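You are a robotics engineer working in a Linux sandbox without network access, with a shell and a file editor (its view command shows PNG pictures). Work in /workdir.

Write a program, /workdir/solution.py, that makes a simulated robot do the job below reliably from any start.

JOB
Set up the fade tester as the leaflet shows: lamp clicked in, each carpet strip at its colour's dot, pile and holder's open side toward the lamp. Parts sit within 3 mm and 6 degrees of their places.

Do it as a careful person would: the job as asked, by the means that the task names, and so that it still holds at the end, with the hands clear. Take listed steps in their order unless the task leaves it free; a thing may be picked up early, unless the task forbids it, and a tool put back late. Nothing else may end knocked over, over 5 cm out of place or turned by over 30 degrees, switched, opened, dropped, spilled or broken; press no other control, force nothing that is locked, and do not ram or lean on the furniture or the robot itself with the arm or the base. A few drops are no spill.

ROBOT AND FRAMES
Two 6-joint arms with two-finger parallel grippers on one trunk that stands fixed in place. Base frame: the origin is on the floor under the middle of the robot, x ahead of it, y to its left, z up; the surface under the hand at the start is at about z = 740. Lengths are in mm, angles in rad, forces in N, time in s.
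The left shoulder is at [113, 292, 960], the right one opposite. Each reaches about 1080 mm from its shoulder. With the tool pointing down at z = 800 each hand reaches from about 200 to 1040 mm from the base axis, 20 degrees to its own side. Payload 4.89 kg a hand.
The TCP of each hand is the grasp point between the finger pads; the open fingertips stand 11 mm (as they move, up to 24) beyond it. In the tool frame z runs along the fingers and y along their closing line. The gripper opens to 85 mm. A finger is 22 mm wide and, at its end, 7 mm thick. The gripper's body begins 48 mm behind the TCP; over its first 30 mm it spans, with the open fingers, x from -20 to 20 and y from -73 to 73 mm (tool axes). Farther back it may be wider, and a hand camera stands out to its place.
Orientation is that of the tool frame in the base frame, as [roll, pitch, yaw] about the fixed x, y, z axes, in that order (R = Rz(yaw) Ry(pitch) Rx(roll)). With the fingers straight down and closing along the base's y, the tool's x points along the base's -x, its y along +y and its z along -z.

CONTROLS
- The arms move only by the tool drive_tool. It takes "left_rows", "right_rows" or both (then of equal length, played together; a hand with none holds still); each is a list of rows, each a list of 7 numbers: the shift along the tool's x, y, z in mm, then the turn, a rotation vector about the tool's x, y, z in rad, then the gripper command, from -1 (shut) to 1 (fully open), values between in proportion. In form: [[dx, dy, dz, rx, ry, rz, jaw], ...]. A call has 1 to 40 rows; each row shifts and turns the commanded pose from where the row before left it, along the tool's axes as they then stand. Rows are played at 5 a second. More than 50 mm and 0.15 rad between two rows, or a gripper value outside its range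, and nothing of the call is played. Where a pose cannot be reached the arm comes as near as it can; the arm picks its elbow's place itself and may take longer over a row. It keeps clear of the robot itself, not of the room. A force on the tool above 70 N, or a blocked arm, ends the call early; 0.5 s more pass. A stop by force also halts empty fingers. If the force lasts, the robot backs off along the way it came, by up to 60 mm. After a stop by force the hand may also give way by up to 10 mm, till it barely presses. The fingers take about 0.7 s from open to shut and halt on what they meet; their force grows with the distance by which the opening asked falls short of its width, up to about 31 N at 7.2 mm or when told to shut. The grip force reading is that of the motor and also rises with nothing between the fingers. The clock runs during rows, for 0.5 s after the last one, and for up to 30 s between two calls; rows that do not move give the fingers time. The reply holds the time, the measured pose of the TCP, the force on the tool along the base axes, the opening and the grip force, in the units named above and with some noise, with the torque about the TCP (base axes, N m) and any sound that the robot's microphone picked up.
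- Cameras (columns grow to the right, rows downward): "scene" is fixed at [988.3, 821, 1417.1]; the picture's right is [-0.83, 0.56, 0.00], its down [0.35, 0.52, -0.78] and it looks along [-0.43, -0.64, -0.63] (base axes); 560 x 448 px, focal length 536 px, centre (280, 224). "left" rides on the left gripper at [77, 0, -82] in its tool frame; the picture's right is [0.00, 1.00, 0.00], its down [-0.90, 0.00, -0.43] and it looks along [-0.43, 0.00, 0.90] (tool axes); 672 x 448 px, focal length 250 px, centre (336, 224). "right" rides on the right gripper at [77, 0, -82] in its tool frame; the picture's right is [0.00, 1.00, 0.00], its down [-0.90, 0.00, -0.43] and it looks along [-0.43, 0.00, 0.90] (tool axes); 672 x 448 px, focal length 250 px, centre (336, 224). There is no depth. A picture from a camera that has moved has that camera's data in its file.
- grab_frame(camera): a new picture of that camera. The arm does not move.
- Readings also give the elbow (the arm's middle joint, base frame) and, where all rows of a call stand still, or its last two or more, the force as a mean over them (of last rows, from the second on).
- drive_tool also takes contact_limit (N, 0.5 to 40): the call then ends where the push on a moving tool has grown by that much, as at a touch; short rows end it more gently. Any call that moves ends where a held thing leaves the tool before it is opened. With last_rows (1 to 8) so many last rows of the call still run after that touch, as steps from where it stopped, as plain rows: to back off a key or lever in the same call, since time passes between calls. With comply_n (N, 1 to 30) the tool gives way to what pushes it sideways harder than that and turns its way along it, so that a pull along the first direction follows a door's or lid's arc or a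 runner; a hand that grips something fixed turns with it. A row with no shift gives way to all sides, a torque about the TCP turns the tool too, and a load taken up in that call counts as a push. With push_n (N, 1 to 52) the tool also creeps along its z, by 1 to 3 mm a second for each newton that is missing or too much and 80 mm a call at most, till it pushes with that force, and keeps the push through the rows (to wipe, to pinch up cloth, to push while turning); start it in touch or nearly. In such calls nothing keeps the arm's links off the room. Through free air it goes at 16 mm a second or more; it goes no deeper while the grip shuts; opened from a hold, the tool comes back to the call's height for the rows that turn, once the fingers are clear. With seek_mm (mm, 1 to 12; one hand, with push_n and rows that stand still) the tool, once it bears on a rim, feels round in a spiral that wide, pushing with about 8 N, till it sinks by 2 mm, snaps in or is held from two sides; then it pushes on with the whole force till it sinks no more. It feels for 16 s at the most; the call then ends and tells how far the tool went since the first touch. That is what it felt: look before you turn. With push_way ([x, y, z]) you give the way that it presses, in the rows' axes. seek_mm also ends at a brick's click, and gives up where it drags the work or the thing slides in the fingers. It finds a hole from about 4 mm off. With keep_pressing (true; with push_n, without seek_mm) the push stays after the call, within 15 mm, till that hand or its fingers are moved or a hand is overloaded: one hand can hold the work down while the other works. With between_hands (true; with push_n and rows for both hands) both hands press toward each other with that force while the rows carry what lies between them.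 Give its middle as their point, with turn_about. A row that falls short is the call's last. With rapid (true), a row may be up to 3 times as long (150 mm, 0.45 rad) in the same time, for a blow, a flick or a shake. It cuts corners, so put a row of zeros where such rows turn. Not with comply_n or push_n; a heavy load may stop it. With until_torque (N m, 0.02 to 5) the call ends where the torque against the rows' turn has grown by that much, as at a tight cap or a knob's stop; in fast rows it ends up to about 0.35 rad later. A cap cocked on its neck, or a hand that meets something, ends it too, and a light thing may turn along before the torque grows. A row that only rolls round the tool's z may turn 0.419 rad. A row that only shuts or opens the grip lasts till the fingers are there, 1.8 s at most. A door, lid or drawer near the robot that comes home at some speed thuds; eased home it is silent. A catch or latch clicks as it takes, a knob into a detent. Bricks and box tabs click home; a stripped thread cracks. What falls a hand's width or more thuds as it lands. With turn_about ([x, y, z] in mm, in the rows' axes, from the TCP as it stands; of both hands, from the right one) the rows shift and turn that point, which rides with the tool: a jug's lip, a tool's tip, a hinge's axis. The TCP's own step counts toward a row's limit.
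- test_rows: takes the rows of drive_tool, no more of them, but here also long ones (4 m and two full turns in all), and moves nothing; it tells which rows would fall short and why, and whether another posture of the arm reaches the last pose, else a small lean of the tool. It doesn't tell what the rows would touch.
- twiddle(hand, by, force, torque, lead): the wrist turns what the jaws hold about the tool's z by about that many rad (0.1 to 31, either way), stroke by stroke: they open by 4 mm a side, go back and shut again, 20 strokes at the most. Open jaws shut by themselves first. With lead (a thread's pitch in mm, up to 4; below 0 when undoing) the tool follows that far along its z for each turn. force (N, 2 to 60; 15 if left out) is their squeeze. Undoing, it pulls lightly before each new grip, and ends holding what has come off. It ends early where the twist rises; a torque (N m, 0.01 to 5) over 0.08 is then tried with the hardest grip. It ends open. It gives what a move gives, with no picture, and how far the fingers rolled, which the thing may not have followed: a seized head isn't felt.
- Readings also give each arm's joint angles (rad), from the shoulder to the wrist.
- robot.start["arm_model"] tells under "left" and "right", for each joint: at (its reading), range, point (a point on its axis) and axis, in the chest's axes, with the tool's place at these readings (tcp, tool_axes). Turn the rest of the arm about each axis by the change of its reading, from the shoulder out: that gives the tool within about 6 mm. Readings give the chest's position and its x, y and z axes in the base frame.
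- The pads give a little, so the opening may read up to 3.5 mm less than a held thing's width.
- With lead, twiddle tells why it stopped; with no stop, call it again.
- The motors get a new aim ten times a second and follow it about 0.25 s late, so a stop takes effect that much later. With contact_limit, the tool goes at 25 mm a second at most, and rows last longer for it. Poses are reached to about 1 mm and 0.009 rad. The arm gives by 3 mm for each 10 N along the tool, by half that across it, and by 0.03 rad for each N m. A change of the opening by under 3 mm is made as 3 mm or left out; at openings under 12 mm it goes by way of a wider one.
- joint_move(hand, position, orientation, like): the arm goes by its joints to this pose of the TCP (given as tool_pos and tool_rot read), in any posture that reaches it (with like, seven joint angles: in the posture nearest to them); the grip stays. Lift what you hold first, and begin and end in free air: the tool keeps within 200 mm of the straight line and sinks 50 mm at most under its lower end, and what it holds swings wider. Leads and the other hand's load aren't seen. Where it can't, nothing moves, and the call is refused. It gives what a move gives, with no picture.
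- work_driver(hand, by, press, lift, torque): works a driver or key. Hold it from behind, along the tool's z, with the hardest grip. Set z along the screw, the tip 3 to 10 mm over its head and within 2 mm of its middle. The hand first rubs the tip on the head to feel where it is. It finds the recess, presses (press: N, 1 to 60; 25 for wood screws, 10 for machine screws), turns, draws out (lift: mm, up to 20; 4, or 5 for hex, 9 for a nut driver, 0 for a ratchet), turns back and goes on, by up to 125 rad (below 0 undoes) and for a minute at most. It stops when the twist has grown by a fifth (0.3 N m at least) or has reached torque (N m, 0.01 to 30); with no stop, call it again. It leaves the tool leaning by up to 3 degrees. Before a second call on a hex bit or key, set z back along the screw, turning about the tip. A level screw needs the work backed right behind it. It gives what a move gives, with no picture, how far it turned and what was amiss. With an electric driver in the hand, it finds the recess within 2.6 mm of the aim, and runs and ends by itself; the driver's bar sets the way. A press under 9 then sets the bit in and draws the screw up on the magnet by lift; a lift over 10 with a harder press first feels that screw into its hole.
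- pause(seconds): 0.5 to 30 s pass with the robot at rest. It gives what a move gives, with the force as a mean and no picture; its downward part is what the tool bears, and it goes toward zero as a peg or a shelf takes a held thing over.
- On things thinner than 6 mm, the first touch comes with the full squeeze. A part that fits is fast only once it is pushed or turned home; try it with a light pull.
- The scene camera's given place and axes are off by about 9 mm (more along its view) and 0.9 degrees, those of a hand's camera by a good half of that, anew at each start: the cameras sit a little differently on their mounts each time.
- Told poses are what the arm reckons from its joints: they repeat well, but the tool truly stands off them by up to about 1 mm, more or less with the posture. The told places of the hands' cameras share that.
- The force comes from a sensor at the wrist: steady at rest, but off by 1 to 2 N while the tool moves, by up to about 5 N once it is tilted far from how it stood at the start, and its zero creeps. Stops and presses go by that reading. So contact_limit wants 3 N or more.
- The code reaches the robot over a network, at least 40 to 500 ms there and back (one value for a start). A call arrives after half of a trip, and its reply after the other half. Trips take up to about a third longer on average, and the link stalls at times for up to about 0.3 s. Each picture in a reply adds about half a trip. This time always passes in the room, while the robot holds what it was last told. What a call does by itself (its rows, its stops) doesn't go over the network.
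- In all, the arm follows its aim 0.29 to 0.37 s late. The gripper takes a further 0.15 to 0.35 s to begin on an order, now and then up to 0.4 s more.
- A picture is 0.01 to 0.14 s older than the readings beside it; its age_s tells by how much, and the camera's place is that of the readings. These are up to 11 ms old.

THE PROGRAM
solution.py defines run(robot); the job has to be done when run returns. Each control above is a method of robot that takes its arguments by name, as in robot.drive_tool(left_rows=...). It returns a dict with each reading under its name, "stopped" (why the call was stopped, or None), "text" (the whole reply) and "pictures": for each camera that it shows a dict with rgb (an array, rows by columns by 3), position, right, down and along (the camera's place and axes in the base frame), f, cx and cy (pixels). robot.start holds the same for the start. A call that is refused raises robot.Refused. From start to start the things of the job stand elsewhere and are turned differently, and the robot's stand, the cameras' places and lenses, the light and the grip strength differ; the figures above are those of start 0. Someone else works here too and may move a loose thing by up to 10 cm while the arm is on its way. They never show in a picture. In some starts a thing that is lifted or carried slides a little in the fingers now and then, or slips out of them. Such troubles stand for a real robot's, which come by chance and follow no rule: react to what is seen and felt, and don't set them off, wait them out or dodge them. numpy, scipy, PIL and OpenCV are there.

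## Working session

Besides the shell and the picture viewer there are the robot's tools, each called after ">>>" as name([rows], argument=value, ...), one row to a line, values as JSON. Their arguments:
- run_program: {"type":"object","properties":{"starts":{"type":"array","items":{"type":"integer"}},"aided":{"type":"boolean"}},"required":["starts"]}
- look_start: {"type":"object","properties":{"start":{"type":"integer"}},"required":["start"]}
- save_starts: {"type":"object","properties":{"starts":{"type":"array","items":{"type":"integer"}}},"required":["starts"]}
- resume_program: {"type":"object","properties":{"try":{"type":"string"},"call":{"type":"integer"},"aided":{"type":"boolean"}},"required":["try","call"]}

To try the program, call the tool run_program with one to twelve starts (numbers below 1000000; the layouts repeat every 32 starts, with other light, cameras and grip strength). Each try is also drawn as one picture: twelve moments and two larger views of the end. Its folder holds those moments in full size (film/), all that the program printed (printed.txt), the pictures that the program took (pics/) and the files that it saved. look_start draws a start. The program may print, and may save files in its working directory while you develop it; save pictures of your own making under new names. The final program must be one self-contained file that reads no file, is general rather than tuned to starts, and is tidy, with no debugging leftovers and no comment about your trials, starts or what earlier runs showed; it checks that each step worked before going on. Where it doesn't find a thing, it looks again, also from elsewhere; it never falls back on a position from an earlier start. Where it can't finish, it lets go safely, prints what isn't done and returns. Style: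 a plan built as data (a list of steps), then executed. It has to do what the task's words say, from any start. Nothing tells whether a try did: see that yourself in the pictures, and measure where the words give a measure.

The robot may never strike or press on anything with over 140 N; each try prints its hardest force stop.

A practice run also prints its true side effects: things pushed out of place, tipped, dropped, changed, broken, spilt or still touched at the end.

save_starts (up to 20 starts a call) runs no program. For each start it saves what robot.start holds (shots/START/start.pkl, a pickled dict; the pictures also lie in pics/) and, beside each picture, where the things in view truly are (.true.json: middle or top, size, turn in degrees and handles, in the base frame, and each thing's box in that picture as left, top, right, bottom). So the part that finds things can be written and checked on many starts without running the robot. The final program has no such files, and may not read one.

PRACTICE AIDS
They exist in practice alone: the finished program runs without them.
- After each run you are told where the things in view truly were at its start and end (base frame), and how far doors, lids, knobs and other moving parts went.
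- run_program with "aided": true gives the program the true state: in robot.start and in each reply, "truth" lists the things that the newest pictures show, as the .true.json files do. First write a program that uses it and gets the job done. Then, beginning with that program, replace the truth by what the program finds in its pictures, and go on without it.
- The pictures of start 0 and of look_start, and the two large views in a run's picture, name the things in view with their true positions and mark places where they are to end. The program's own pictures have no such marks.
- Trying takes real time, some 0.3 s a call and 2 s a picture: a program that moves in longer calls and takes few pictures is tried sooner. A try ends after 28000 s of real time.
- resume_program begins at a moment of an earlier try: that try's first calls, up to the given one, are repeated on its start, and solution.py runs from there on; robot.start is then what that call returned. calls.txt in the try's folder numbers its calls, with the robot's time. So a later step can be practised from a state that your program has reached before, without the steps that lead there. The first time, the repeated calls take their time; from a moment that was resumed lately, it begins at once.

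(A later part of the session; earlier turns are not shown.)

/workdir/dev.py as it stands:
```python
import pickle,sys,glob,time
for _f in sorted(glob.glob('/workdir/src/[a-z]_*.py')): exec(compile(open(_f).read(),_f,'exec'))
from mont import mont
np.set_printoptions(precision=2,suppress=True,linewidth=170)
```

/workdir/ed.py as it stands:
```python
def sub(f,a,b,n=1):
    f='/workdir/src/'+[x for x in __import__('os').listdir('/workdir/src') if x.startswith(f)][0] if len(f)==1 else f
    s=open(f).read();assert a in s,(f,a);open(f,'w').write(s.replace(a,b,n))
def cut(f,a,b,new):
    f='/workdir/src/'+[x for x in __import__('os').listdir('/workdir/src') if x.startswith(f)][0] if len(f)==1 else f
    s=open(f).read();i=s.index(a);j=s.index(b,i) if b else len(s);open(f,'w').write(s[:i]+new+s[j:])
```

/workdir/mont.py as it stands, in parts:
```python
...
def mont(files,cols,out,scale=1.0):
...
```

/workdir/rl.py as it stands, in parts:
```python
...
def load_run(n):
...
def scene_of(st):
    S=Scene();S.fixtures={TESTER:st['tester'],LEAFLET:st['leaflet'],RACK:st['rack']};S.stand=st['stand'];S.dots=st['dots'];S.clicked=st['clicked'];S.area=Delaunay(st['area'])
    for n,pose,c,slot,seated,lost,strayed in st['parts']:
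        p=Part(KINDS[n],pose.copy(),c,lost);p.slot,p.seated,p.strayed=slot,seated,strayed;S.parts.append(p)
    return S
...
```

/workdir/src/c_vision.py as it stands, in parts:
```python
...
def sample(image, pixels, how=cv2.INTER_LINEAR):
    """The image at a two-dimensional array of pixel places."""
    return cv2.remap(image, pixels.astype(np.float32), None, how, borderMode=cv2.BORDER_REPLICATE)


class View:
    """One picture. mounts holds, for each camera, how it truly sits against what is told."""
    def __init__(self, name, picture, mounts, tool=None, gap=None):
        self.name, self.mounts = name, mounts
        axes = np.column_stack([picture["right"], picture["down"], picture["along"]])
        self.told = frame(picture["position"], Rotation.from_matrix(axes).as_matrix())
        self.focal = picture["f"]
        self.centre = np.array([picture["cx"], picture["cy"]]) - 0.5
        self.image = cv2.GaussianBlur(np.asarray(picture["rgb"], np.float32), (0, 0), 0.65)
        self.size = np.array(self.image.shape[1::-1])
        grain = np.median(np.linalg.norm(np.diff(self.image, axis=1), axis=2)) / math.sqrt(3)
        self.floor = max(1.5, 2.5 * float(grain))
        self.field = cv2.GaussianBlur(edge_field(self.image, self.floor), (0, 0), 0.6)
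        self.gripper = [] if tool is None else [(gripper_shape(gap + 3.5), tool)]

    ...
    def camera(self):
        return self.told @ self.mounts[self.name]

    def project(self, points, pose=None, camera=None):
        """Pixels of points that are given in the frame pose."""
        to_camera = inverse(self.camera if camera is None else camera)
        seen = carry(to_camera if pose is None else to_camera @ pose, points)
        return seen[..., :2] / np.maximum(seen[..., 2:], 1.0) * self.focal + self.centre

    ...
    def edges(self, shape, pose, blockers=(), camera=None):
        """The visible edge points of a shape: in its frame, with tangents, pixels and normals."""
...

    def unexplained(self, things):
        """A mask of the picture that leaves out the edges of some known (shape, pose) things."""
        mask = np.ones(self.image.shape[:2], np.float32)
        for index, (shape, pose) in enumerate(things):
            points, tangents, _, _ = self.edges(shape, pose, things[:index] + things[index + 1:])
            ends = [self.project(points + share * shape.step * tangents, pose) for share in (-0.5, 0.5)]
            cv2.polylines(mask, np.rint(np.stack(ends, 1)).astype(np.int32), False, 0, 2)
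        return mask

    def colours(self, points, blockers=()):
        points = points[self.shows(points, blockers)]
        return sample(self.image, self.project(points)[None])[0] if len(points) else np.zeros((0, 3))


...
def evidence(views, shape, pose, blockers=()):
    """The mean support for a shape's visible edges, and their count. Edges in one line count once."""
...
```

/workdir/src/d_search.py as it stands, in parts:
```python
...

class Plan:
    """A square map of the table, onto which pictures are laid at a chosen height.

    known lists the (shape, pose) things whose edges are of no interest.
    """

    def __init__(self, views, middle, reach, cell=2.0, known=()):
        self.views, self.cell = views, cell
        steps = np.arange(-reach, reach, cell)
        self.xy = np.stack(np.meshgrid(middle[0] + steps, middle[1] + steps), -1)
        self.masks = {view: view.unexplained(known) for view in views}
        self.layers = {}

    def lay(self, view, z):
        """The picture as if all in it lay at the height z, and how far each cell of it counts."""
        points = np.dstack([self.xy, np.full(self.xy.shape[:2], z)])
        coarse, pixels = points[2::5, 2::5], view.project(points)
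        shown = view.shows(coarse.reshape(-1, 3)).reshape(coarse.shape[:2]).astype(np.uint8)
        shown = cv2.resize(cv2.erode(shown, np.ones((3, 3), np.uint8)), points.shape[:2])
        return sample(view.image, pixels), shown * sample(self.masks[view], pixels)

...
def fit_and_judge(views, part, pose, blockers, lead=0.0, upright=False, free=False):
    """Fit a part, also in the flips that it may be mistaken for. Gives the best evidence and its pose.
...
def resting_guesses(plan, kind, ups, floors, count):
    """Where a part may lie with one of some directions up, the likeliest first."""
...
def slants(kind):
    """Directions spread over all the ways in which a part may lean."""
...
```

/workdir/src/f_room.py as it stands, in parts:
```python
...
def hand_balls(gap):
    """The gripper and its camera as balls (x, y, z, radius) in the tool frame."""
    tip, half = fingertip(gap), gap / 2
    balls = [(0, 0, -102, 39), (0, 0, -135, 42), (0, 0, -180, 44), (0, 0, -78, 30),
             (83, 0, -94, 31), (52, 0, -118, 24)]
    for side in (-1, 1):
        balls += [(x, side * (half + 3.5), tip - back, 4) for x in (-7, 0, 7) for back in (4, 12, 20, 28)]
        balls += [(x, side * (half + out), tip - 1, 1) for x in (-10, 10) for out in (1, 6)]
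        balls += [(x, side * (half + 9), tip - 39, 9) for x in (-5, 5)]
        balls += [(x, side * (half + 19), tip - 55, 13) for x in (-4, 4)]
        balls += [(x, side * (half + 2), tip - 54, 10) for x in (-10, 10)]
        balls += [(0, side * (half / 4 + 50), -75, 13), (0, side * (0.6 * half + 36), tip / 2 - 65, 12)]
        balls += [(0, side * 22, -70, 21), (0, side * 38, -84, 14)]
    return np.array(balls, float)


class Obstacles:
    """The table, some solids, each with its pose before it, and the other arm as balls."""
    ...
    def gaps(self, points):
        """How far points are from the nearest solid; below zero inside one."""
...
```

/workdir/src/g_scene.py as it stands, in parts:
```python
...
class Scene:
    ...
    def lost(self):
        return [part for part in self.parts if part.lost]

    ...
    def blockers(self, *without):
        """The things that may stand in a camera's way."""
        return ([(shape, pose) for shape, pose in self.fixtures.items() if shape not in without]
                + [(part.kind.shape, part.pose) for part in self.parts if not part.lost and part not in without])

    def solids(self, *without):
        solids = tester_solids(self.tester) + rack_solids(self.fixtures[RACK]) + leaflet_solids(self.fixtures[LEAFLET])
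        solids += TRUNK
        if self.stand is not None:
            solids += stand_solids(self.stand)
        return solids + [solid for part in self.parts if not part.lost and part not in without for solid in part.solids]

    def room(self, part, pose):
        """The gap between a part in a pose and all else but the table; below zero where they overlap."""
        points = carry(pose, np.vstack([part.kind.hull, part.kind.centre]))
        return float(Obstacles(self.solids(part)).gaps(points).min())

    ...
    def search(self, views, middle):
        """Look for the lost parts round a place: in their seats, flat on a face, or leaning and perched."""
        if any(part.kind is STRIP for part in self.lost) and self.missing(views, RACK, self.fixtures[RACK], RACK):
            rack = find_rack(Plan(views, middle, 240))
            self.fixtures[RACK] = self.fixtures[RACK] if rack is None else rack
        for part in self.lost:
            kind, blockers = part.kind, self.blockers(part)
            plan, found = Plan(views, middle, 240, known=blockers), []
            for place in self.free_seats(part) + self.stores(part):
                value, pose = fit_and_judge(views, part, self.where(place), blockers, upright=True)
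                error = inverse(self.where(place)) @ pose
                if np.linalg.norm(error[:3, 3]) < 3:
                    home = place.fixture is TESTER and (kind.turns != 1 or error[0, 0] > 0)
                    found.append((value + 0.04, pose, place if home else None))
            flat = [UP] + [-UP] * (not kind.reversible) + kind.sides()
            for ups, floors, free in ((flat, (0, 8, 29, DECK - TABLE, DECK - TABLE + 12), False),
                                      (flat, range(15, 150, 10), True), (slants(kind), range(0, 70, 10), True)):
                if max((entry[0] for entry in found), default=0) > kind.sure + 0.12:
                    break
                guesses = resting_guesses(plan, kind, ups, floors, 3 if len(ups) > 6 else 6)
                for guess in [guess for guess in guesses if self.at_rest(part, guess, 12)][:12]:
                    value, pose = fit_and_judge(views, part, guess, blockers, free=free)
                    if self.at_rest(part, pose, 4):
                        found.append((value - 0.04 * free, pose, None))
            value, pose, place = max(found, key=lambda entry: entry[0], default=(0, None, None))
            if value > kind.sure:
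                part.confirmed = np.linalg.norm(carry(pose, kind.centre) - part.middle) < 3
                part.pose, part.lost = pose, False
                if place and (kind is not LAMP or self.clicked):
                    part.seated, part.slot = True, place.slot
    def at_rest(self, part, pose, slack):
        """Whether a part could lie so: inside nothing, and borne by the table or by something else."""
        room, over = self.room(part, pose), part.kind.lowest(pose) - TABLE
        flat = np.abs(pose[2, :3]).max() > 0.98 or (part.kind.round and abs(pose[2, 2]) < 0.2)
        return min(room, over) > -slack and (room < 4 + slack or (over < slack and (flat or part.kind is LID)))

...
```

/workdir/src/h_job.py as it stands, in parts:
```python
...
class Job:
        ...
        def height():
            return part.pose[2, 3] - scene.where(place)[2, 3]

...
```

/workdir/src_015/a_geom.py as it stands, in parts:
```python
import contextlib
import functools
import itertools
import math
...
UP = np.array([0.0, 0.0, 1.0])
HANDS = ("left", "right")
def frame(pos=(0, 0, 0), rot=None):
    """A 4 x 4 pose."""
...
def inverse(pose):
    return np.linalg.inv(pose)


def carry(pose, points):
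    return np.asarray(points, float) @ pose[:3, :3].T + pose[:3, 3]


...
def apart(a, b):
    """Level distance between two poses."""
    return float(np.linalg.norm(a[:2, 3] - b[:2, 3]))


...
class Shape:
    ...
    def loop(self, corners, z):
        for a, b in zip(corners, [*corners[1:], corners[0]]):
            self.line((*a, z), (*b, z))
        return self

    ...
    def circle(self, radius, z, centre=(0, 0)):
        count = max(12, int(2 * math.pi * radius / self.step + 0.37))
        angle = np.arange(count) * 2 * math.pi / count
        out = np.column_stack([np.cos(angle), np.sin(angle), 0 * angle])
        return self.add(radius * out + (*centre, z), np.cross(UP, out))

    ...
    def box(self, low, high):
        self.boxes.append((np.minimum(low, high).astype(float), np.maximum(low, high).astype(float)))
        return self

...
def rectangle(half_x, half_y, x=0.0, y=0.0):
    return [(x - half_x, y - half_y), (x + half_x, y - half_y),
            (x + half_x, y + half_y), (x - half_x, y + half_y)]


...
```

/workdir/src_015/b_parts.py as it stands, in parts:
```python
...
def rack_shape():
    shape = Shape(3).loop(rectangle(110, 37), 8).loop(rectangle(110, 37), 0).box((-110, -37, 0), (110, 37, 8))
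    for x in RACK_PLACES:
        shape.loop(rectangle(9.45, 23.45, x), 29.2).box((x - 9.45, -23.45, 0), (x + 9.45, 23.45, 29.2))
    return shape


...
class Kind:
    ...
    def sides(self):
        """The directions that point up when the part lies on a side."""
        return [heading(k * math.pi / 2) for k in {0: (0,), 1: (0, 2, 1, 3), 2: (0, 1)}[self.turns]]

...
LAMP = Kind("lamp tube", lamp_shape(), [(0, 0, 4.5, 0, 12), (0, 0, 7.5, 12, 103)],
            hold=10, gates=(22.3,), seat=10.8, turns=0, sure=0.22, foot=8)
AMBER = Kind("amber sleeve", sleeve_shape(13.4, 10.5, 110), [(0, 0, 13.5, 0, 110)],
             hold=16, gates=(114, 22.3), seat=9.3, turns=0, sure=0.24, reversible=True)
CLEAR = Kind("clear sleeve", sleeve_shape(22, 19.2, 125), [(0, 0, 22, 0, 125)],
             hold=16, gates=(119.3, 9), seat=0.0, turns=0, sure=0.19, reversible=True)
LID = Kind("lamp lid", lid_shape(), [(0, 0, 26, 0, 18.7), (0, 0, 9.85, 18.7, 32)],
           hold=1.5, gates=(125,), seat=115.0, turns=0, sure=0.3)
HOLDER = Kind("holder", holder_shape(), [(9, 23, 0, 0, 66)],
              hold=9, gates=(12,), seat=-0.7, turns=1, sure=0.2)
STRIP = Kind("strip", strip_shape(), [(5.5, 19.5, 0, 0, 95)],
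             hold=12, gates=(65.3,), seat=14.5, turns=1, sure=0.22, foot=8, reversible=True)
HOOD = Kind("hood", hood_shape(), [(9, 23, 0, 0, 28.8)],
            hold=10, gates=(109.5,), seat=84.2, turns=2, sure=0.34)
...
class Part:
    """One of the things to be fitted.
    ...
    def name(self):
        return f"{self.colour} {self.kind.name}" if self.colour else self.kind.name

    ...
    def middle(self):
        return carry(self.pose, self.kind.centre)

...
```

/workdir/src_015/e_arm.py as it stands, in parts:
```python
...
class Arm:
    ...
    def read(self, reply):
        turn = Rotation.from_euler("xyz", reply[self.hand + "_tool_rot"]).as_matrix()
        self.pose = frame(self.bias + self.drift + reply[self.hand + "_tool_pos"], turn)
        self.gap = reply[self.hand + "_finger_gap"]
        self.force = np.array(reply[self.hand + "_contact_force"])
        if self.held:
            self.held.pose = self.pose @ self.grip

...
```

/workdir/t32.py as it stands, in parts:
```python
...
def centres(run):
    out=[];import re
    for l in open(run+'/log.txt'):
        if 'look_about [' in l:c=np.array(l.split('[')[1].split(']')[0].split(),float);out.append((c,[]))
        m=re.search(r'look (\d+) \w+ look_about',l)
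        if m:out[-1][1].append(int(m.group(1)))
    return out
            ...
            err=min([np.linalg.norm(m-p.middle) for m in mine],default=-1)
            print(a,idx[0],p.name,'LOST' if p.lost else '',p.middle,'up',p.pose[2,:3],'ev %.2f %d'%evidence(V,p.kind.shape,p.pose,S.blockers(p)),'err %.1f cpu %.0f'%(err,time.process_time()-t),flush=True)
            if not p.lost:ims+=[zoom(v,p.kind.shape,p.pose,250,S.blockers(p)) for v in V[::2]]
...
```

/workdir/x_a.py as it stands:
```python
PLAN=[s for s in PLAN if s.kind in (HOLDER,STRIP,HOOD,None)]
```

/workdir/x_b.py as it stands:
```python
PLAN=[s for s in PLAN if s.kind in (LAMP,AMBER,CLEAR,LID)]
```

View /workdir/view/ov.png

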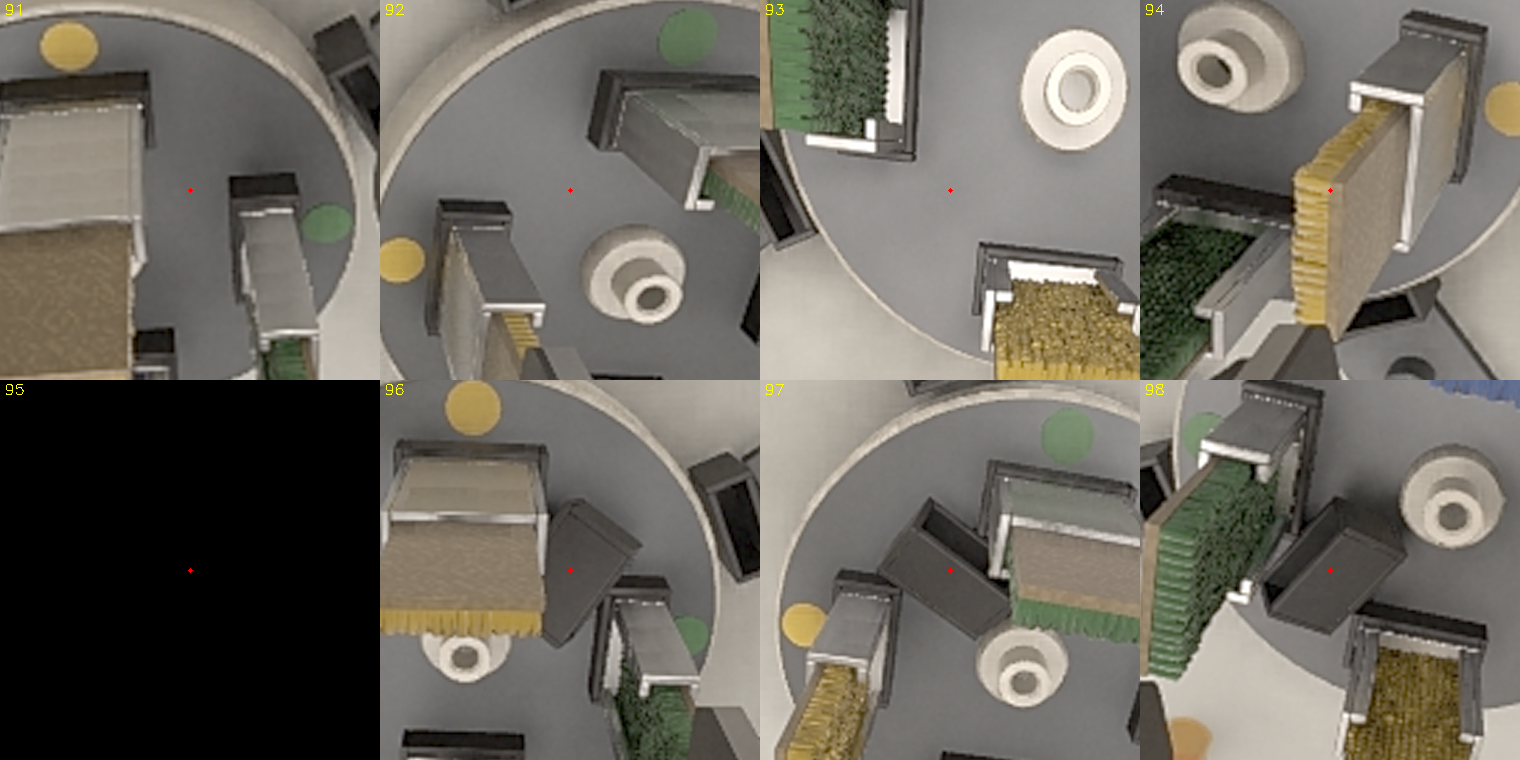

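```bash
cd /workdir; cat > t34.py <<'E'
from rl import *
import fake
D,R,view=load_run('18/4')
for i,z in ((118,812.4),(123,812.6),(128,0),(133,0)):
    S=scene_of(R[i]['state']);tool=R[i]['tool'].copy();tool[2,3]=z or 812.5
    lamp=[p for p in S.parts if p.kind is LAMP][0];hood=min([p for p in S.parts if p.kind is HOOD and not p.seated],key=lambda p:apart(p.pose,tool))
    O=Obstacles(S.solids(hood));b=hand_balls(round(R[i]['gap']));g=O.gaps(carry(tool,b[:,:3]))-b[:,3];k=g.argmin()
    print(i,R[i]['gap'],'lamp top in tool',carry(inverse(tool),carry(lamp.pose,103*UP)),'room',g[k].round(1),b[k])
    for p in S.parts:
        if p.seated and p.kind is HOOD and apart(p.pose,tool)<100:print('   hood corners',carry(inverse(tool),carry(p.pose,[(*c,28.8) for c in rectangle(9,23)])).round().tolist())
S=scene_of(R[96]['state']);V=[view(i) for i in range(96,100)];part=S.lost[0];kind=part.kind;bl=S.blockers(part);plan=Plan(V,np.array([666,17,0]),240,known=bl)
G=resting_guesses(plan,kind,slants(kind),range(0,70,10),3);G=[g for g in G if S.at_rest(part,g,12)];print(len(G))
for r,g in enumerate(G):
    c=carry(g,kind.centre)
    if r<6 or np.linalg.norm(c-(631,6,798))<12:
        v,p=fit_and_judge(V,part,g,bl,free=True);print(r,c,g[2,:3],'->',carry(p,kind.centre),p[2,:3],round(v,2),S.room(part,p))
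E
grep "feel" runs/018_start4/log.txt | tail -2;python3 t34.py
```

```text
1392.6    feel [ -0.    0.1 -36. ] 5 touch [555.15  -3.28 812.68] F [-0.4 -0.1  1.3] gap 66.8
1461.9    feel [  0.1  -0.2 -36. ] 5 touch [554.68  -3.03 813.31] F [-0.6  0.2  2.5] gap 67.5
118 73.5 lamp top in tool [ 45.24   2.94 -38.83] room 7.9 [   0.    0. -102.   39.]
   hood corners [[-81.0, 32.0, -86.0], [-65.0, 40.0, -85.0], [-44.0, -0.0, -85.0], [-60.0, -9.0, -85.0]]
123 63.5 lamp top in tool [ 42.77   5.45 -39.83] room 12.0 [   0.    0. -102.   39.]
   hood corners [[-84.0, 36.0, -83.0], [-68.0, 44.0, -83.0], [-47.0, 3.0, -83.0], [-63.0, -5.0, -83.0]]
128 66.8 lamp top in tool [ 44.69   3.44 -39.33] room 9.3 [   0.    0. -102.   39.]
   hood corners [[-82.0, 34.0, -84.0], [-66.0, 43.0, -84.0], [-45.0, 1.0, -84.0], [-61.0, -7.0, -84.0]]
133 67.5 lamp top in tool [ 43.52   3.6  -38.75] room 9.5 [   0.    0. -102.   39.]
   hood corners [[-82.0, 34.0, -86.0], [-66.0, 42.0, -85.0], [-45.0, 1.0, -85.0], [-61.0, -7.0, -85.0]]
105
0 [752.   199.   756.48] [ 0.31  0.   -0.95] -> [750.74 199.68 757.77] [ 0.2  -0.   -0.98] 0.38 -7.756438918163894
1 [832.   115.   756.48] [ 0.31  0.   -0.95] -> [833.49 115.68 754.94] [ 0.31  0.07 -0.95] 0.32 -5.865938889068502
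2 [832.   119.   755.75] [ 0.81  0.   -0.59] -> [838.11 118.3  749.91] [ 0.78 -0.08 -0.62] 0.26 -4.581874490245184
3 [752.   199.   756.48] [0.31 0.   0.95] -> [749.87 200.59 755.13] [-0.22 -0.04 -0.97] 0.34 -9.011403716938332
4 [792.   159.   756.48] [ 0.31  0.   -0.95] -> [793.56 160.88 751.03] [-0.18  0.01  0.98] -0.01 -8.134801543533968
5 [754.   197.   756.94] [0.59 0.   0.81] -> [751.79 199.73 756.76] [-0.29  0.03 -0.96] 0.31 -7.065082492030967
21 [630.     7.   795.75] [ 0.81  0.   -0.59] -> [631.27   7.11 798.21] [ 0.88 -0.01 -0.48] 0.34 -0.5414988920213091
```

```bash
cd /workdir; ls runs/018_start4/film; python3 - <<'E'
from rl import *
import json
ims=[]
for n in (0,3,4,7,9,14):
    st=pickle.load(open(f'shots/{n}/start.pkl','rb'));p=st['pictures']['scene'];v=View('scene',p,{'scene':np.eye(4)})
    for h in HANDS:
        T=frame(st[h+'_tool_pos'],Rotation.from_euler('xyz',st[h+'_tool_rot']).as_matrix());c=carry(T,(0,0,-90));q=v.project(c[None])[0];d=np.linalg.norm(v.camera[:3,3]-c)
        if not(20<q[0]<540 and 20<q[1]<430):continue
        sc=190/(130*v.focal/d);M=np.array([[sc,0,190-sc*q[0]],[0,sc,190-sc*q[1]]]);im=cv2.warpAffine(np.asarray(p['rgb'])[...,::-1].copy(),M,(380,380),flags=cv2.INTER_CUBIC);im=(255*(im/255.)**0.5).astype(np.uint8)
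        for pt,col in (((-45,0,-85),(0,0,255)),((77,0,-82),(0,255,0)),((0,0,0),(255,0,0))):
            u=M[:,:2]@v.project(carry(T,pt)[None])[0]+M[:,2];cv2.circle(im,tuple(map(int,u)),3,col,-1)
        ims.append(im)
mont(ims[:8],4,'view/ov.png')
E
```

```text
00_0s.png
01_42s.png
02_98s.png
03_156s.png
04_238s.png
05_354s.png
06_449s.png
07_634s.png
08_902s.png
09_1132s.png
10_1338s.png
11_1491s.png
```

View /workdir/view/ov.png

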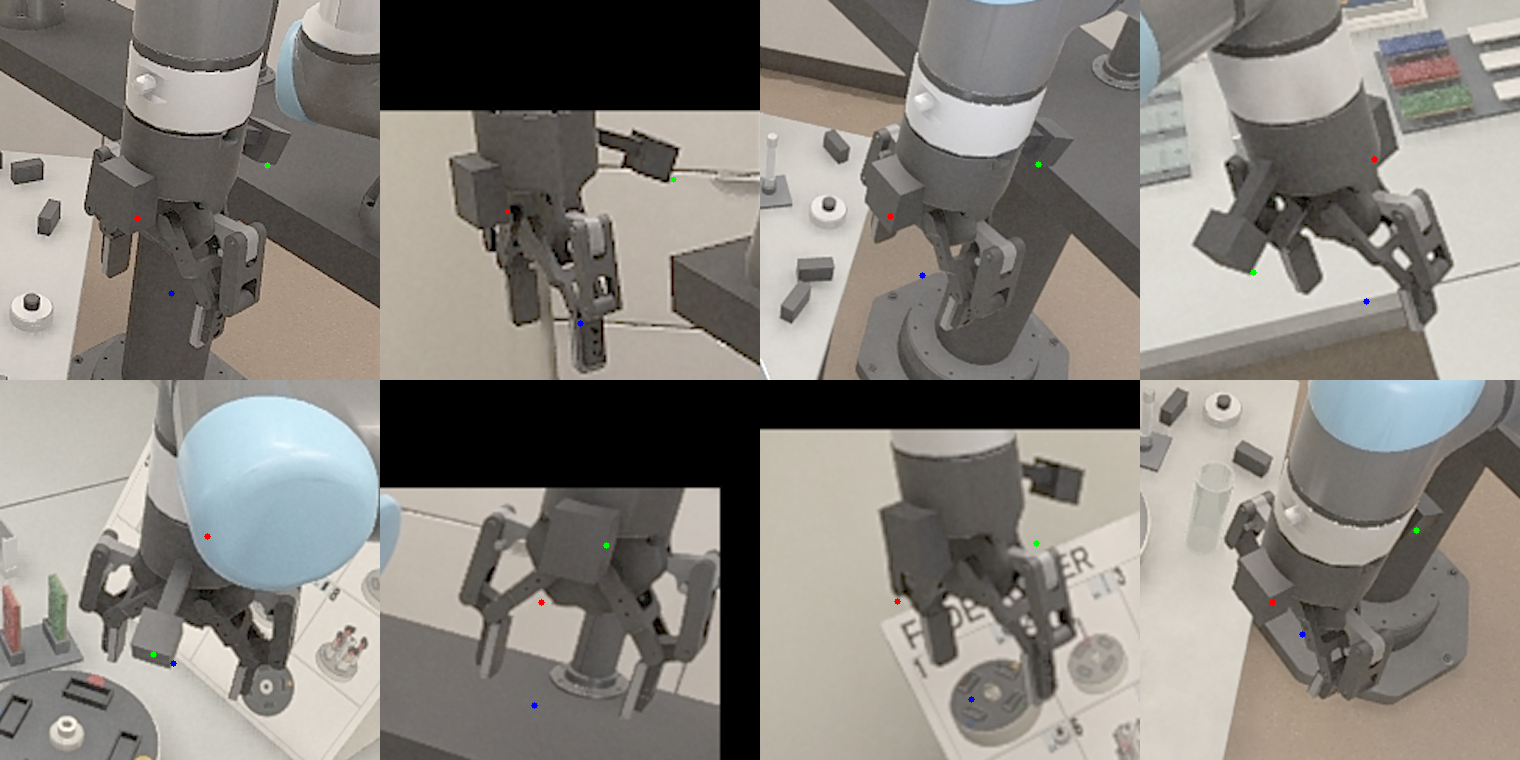

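```bash
cd /workdir
python3 - <<'E'
from ed import *
sub('f','''             (83, 0, -94, 31), (52, 0, -118, 24)]''','''             (83, 0, -94, 31), (52, 0, -118, 24), (-48, 0, -172, 10)]''')
sub('f','''        balls += [(0, side * 22, -70, 21), (0, side * 38, -84, 14)]
''','''        balls += [(0, side * 22, -70, 21), (0, side * 38, -84, 14)]
        balls += [(-47, side * 9, z, 18) for z in (-95, -119)]
''')
sub('f','"""The gripper and its camera as balls','"""The gripper and its fittings as balls')
sub('b','''        shape.loop(rectangle(9.45, 23.45, x), 29.2).box(''','''        shape.loop(rectangle(9.45, 23.45, x), 29.2).loop(rectangle(6.8, 20.8, x), 29.2)
        shape.box(''')
E
cat > t35.py <<'E'
# false-positive levels of the search
from t32 import *
import dev
for a in sys.argv[1:]:
    D,R,view=load_run(a);run='/workdir/runs/%03d_start%s'%(int(a.split('/')[0]),a.split('/')[1]);C=[(c,i) for c,i in centres(run) if len(i)>2]
    for c,idx in C[1::4]:
        nxt=next((r for r in R[idx[-1]+1:] if not any(p[5] for p in r['state']['parts'])),None)
        if nxt is None or R[idx[-1]+1] is not nxt:continue
        S=scene_of(nxt['state']);V=[view(i) for i in idx];o=[]
        for kind in (LAMP,AMBER,CLEAR,LID,HOLDER,STRIP,HOOD):
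            part=Part(kind,S.tester,None,True);bl=S.blockers();plan=Plan(V,c,240,known=bl);flat=[UP]+[-UP]*(not kind.reversible)+kind.sides();b=[]
            for ups,floors,free in ((flat,(0,8,29,43.7,55.7),False),(flat,range(15,150,10),True),(slants(kind)[::2],range(0,70,10),True)):
                F=[fit_and_judge(V,part,g,bl,free=free) for g in [g for g in resting_guesses(plan,kind,ups,floors,3 if len(ups)>6 else 6) if S.at_rest(part,g,12)][:12]]
                F=[(v,p) for v,p in F if S.at_rest(part,p,4)];b.append(max(F,key=lambda e:e[0],default=(0,np.eye(4))))
            v,p=max(b,key=lambda e:e[0]);o.append('%s %s%s'%(kind.name[-5:],'/'.join('%.0f'%(100*x[0]) for x in b),carry(p,kind.centre).round() if v>.2 else ''))
        print(a,idx[0],' | '.join(o),flush=True)
E
export OMP_NUM_THREADS=1; timeout 560 python3 t35.py 18/4 > o1.txt 2>&1 & timeout 560 python3 t35.py 17/3 13/4 > o2.txt 2>&1; wait; cat o1.txt o2.txt
```

```text
18/4 22  tube 23/20/22[1033.  113.  748.] | leeve 17/19/23[770. 134. 803.] | leeve 13/5/11 | p lid 14/0/25[790. 123. 803.] | older 17/16/26[807. 132. 821.] | strip 15/24/29[1037.  121.  763.] | hood 28/28/30[785. 119. 807.]
18/4 57  tube 19/15/18 | leeve 9/11/11 | leeve 15/9/14 | p lid 11/0/12 | older 19/13/17 | strip 19/0/20[676. 148. 773.] | hood 15/23/14[693. 163. 787.]
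18/4 86  tube 21/0/17[707. 200. 747.] | leeve 17/0/4 | leeve 10/0/13 | p lid 27/12/60[455.  71. 756.] | older 13/19/13 | strip 1/0/21[633. 146. 774.] | hood 15/19/19
18/4 129  tube 17/12/18 | leeve 2/6/16 | leeve 7/7/6 | p lid 17/20/51[455.  70. 756.] | older 3/16/13 | strip 14/0/31[729. 144. 765.] | hood 14/13/31[711. 160. 753.]
17/3 25  tube 18/-3/20 | leeve -2/4/6 | leeve 14/10/13 | p lid 25/13/9[969. 219. 756.] | older 23/22/19[806.  60. 771.] | strip 23/25/28[756. 111. 775.] | hood 15/17/16
13/4 22  tube 7/0/3 | leeve 12/9/12 | leeve 11/10/13 | p lid 11/10/11 | older 16/17/23[ 466. -155.  835.] | strip 3/24/13[ 461. -155.  828.] | hood 11/0/20
13/4 45  tube 8/14/17 | leeve 10/0/12 | leeve 8/8/11 | p lid 11/16/17 | older 15/20/12 | strip -0/12/17 | hood 13/14/14
```

```bash
cd /workdir; python3 - <<'E'
from ed import *
sub('a','import contextlib\n','import contextlib\nimport copy\n')
cut('c','    def unexplained(','    def colours(','''    def without(self, things):
        """This picture with the edges of some known (shape, pose) things left out."""
        view = copy.copy(self)
        view.mask = self.mask.copy()
        for index, (shape, pose) in enumerate(things):
            points, tangents, _, _ = self.edges(shape, pose, things[:index] + things[index + 1:])
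            ends = [self.project(points + share * shape.step * tangents, pose) for share in (-0.5, 0.5)]
            cv2.polylines(view.mask, np.rint(16 * np.stack(ends, 1)).astype(np.int32), False, 0, 2, shift=4)
        view.field = self.field * view.mask[..., None]
        return view

''')
sub('c','''        self.gripper = []''','''        self.mask = np.ones(self.image.shape[:2], np.float32)
        self.gripper = []''')
cut('d','class Plan:','    def lay(','''class Plan:
    """A square map of the table, onto which pictures are laid at a chosen height."""

    def __init__(self, views, middle, reach, cell=2.0):
        self.views, self.cell = views, cell
        steps = np.arange(-reach, reach, cell)
        self.xy = np.stack(np.meshgrid(middle[0] + steps, middle[1] + steps), -1)
        self.layers = {}

''')
sub('d','sample(self.masks[view], pixels)','sample(view.mask, pixels)')
sub('g','Plan(views, middle, 240, known=blockers), []','Plan([view.without(blockers) for view in views], middle, 240), []')
sub('g','value, pose = fit_and_judge(views, part, guess, blockers, free=free)','value, pose = fit_and_judge(plan.views, part, guess, blockers, free=free)')
s=open('t35.py').read().replace("plan=Plan(V,c,240,known=bl)","plan=Plan([v.without(bl) for v in V],c,240)").replace("fit_and_judge(V,","fit_and_judge(plan.views,");open('t35.py','w').write(s)
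s=open('t32.py').read().replace("'err %.1f","'masked %.2f'%evidence([v.without(S.blockers(p)) for v in V],p.kind.shape,p.pose,S.blockers(p))[0],'err %.1f");open('t32.py','w').write(s)
s=open('t34.py').read().replace("plan=Plan(V,np.array([666,17,0]),240,known=bl)","V=[v.without(bl) for v in V];plan=Plan(V,np.array([666,17,0]),240)");open('t34.py','w').write(s)
E
export OMP_NUM_THREADS=1; timeout 560 python3 t35.py 18/4 17/3 > o1.txt 2>&1 & (python3 t34.py; timeout 500 python3 t32.py 17/3 18/4) > o2.txt 2>&1; wait; cat o1.txt o2.txt
```

```text
18/4 22  tube 23/19/22[1033.  113.  748.] | leeve 18/16/21[770. 134. 803.] | leeve 12/3/10 | p lid 14/0/26[790. 123. 803.] | older 17/12/18 | strip 14/23/29[1037.  121.  763.] | hood 24/24/29[785. 119. 807.]
18/4 57  tube 19/13/18 | leeve 9/5/9 | leeve 15/1/12 | p lid 17/0/11 | older 17/9/17 | strip 9/0/19 | hood 15/22/20[693. 163. 787.]
18/4 86  tube 11/0/15 | leeve 11/0/3 | leeve 11/0/13 | p lid 25/11/13[512. 160. 756.] | older 22/11/12[512.  -7. 758.] | strip 1/0/20 | hood 12/13/16
18/4 129  tube 9/8/11 | leeve 3/5/6 | leeve 5/1/5 | p lid 13/18/10 | older 4/13/11 | strip 10/0/24[729. 144. 765.] | hood 14/10/24[711. 160. 753.]
118 73.5 lamp top in tool [ 45.24   2.94 -38.83] room -7.8 [-47.   9. -95.  18.]
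   hood corners [[-81.0, 32.0, -86.0], [-65.0, 40.0, -85.0], [-44.0, -0.0, -85.0], [-60.0, -9.0, -85.0]]
123 63.5 lamp top in tool [ 42.77   5.45 -39.83] room -5.8 [-47.   9. -95.  18.]
   hood corners [[-84.0, 36.0, -83.0], [-68.0, 44.0, -83.0], [-47.0, 3.0, -83.0], [-63.0, -5.0, -83.0]]
128 66.8 lamp top in tool [ 44.69   3.44 -39.33] room -6.9 [-47.   9. -95.  18.]
   hood corners [[-82.0, 34.0, -84.0], [-66.0, 43.0, -84.0], [-45.0, 1.0, -84.0], [-61.0, -7.0, -84.0]]
133 67.5 lamp top in tool [ 43.52   3.6  -38.75] room -7.5 [-47.   9. -95.  18.]
   hood corners [[-82.0, 34.0, -86.0], [-66.0, 42.0, -85.0], [-45.0, 1.0, -85.0], [-61.0, -7.0, -85.0]]
89
0 [808.   135.   753.01] [ 0.95  0.   -0.31] -> [808.87 135.43 751.93] [ 0.91 -0.02 -0.41] 0.17 -3.09484821732633
1 [ 572. -165.  799.] [1. 0. 0.] -> [ 571.79 -164.43  797.67] [-1.   -0.06  0.  ] 0.19 -2.4156325637119878
2 [818.   -91.   753.01] [ 0.95  0.   -0.31] -> [818.6  -90.76 749.34] [-0.96 -0.06  0.26] 0.04 -6.519634101851693
3 [ 572. -151.  799.] [1. 0. 0.] -> [ 571.23 -149.79  797.86] [-1.    0.02  0.  ] 0.19 -1.8305940570859516
4 [630.     7.   795.75] [ 0.81  0.   -0.59] -> [631.27   7.11 798.21] [ 0.88 -0.01 -0.48] 0.31 -0.5414988920213091
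5 [ 572.   -163.    799.29] [-0.87  0.5   0.  ] -> [ 571.72 -162.58  799.04] [0.84 0.54 0.  ] 0.17 -2.6573069302172794
26 [628.     7.   795.75] [0.81 0.   0.59] -> [631.26   7.11 798.18] [-0.88  0.01 -0.47] 0.32 -0.5436380112604411
28 [628.     9.   796.48] [0.31 0.   0.95] -> [628.41   8.71 795.9 ] [ 0.22 -0.03  0.98] 0.19 -4.568188622752814
17/3 17 holder  [709.86 330.19 749.23] up [-1.  0. -0.] ev 0.46 980 masked 0.46 err 0.3 cpu 16
17/3 17 holder  [798.32 338.26 772.01] up [-0. -0.  1.] ev 0.36 795 masked 0.36 err 1.7 cpu 16
17/3 25 holder  [988.83 126.18 748.93] up [ 1.  0. -0.] ev 0.41 749 masked 0.41 err 0.3 cpu 16
17/3 25 holder  [986.88 212.02 749.09] up [1. 0. 0.] ev 0.39 756 masked 0.39 err 1.0 cpu 16
17/3 47 red strip  [833.23 135.8  795.39] up [-0. -0.  1.] ev 0.45 850 masked 0.34 err 1.2 cpu 1
17/3 55 blue strip  [745.93 202.03 817.44] up [-0. -0.  1.] ev 0.52 1071 masked 0.47 err 1.1 cpu 7
17/3 59 blue strip  [746.   202.11 817.58] up [-0. -0.  1.] ev 0.47 1112 masked 0.40 err 1.3 cpu 7
18/4 17 holder  [782.73 275.72 772.75] up [ 0. -0.  1.] ev 0.40 1068 masked 0.39 err 0.8 cpu 8
18/4 22 holder  [905.22 338.32 772.66] up [ 0. -0.  1.] ev 0.38 1018 masked 0.38 err 1.4 cpu 7
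18/4 30 holder  [840.29 248.6  772.43] up [0. 0. 1.] ev 0.36 985 masked 0.35 err 1.7 cpu 8
18/4 38 holder  [892.76 211.72 772.68] up [ 0. -0.  1.] ev 0.36 1099 masked 0.36 err 0.8 cpu 8
18/4 49 red strip  [787.52 152.06 817.46] up [-0.  0.  1.] ev 0.46 978 masked 0.36 err 1.3 cpu 6
18/4 57 blue strip  [709.24 240.25 817.49] up [-0.  0.  1.] ev 0.46 1119 masked 0.38 err 1.4 cpu 7
18/4 65 green strip  [831.64 118.16 795.57] up [-0. -0.  1.] ev 0.40 849 masked 0.34 err 1.4 cpu 2
18/4 73 yellow strip  [754.94 268.89 765.42] up [0.91 0.24 0.33] ev 0.43 989 masked 0.38 err 1.0 cpu 41
18/4 81 hood  [558.97  -1.55 754.44] up [-0. -0. -1.] ev 0.43 436 masked 0.43 err 1.5 cpu 27
18/4 86 hood  [514.56 151.65 749.34] up [ 1.  0. -0.] ev 0.49 761 masked 0.49 err 0.9 cpu 4
18/4 91 hood  [ 636.83 -185.21  749.41] up [-1.  0.  0.] ev 0.49 659 masked 0.49 err 0.9 cpu 5
18/4 96 hood LOST [666.13  17.   929.24] up [ 0.02 -0.    1.  ] ev -0.00 535 masked 0.00 err 136.3 cpu 28
18/4 100 hood LOST [666.13  17.   929.24] up [ 0.02 -0.    1.  ] ev 0.01 535 masked 0.00 err 136.3 cpu 27
18/4 119 hood  [559.11  -1.58 754.21] up [-0. -0. -1.] ev 0.41 772 masked 0.41 err 1.4 cpu 26
18/4 124 hood  [558.91  -1.56 754.49] up [-0. -0. -1.] ev 0.46 726 masked 0.46 err 1.5 cpu 26
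18/4 129 hood  [559.06  -1.6  754.36] up [-0. -0. -1.] ev 0.41 776 masked 0.41 err 1.4 cpu 26
```

```bash
cd /workdir && ls && wc -l src/*.py && cat build.sh
```

```text
__pycache__
build.sh
dev.py
devhooks.py
e1.py
e2.py
e3.py
e4.py
e5.py
e6.py
ed.py
ex1.py
ex2.py
ex3.py
fake.py
good_012.py
layouts.pkl
leaf.pkl
lib0.py
mc1.txt
mc2.txt
mc3.txt
mc_1.pkl
mc_2.pkl
mc_3.pkl
mont.py
o1.txt
o17.txt
o2.txt
old_h_job.txt
ov.py
ovz.py
p_c.pkl
p_t.pkl
pics
rl.py
runs
shots
solution.py
src
src_015
start0
t1.py
t10.py
t11.py
t12.py
t13.py
t14.py
t15.py
t16.py
t17.py
t18.py
t19.py
t2.py
t20.py
t21.py
t22.py
t23.py
t24.py
t25.py
t26.py
t27.py
t28.py
t29.py
t3.py
t30.py
t31.py
t32.py
t33.py
t34.py
t35.py
t4.py
t5.py
t6.py
t7.py
t8.py
t9.py
tab.py
view
x_a.py
x_b.py
x_drop.py
x_retry.py
x_survey.py
x_tr.py
  197 src/a_geom.py
  218 src/b_parts.py
  192 src/c_vision.py
  238 src/d_search.py
  219 src/e_arm.py
  237 src/f_room.py
  254 src/g_scene.py
  479 src/h_job.py
 2034 total
#!/bin/bash
cd /workdir
cat src/[a-z]_*.py > solution.py
if [ "$1" != final ]; then cat devhooks.py >> solution.py; for f in "$@"; do cat $f >> solution.py; done; fi
python3 -m py_compile solution.py
```

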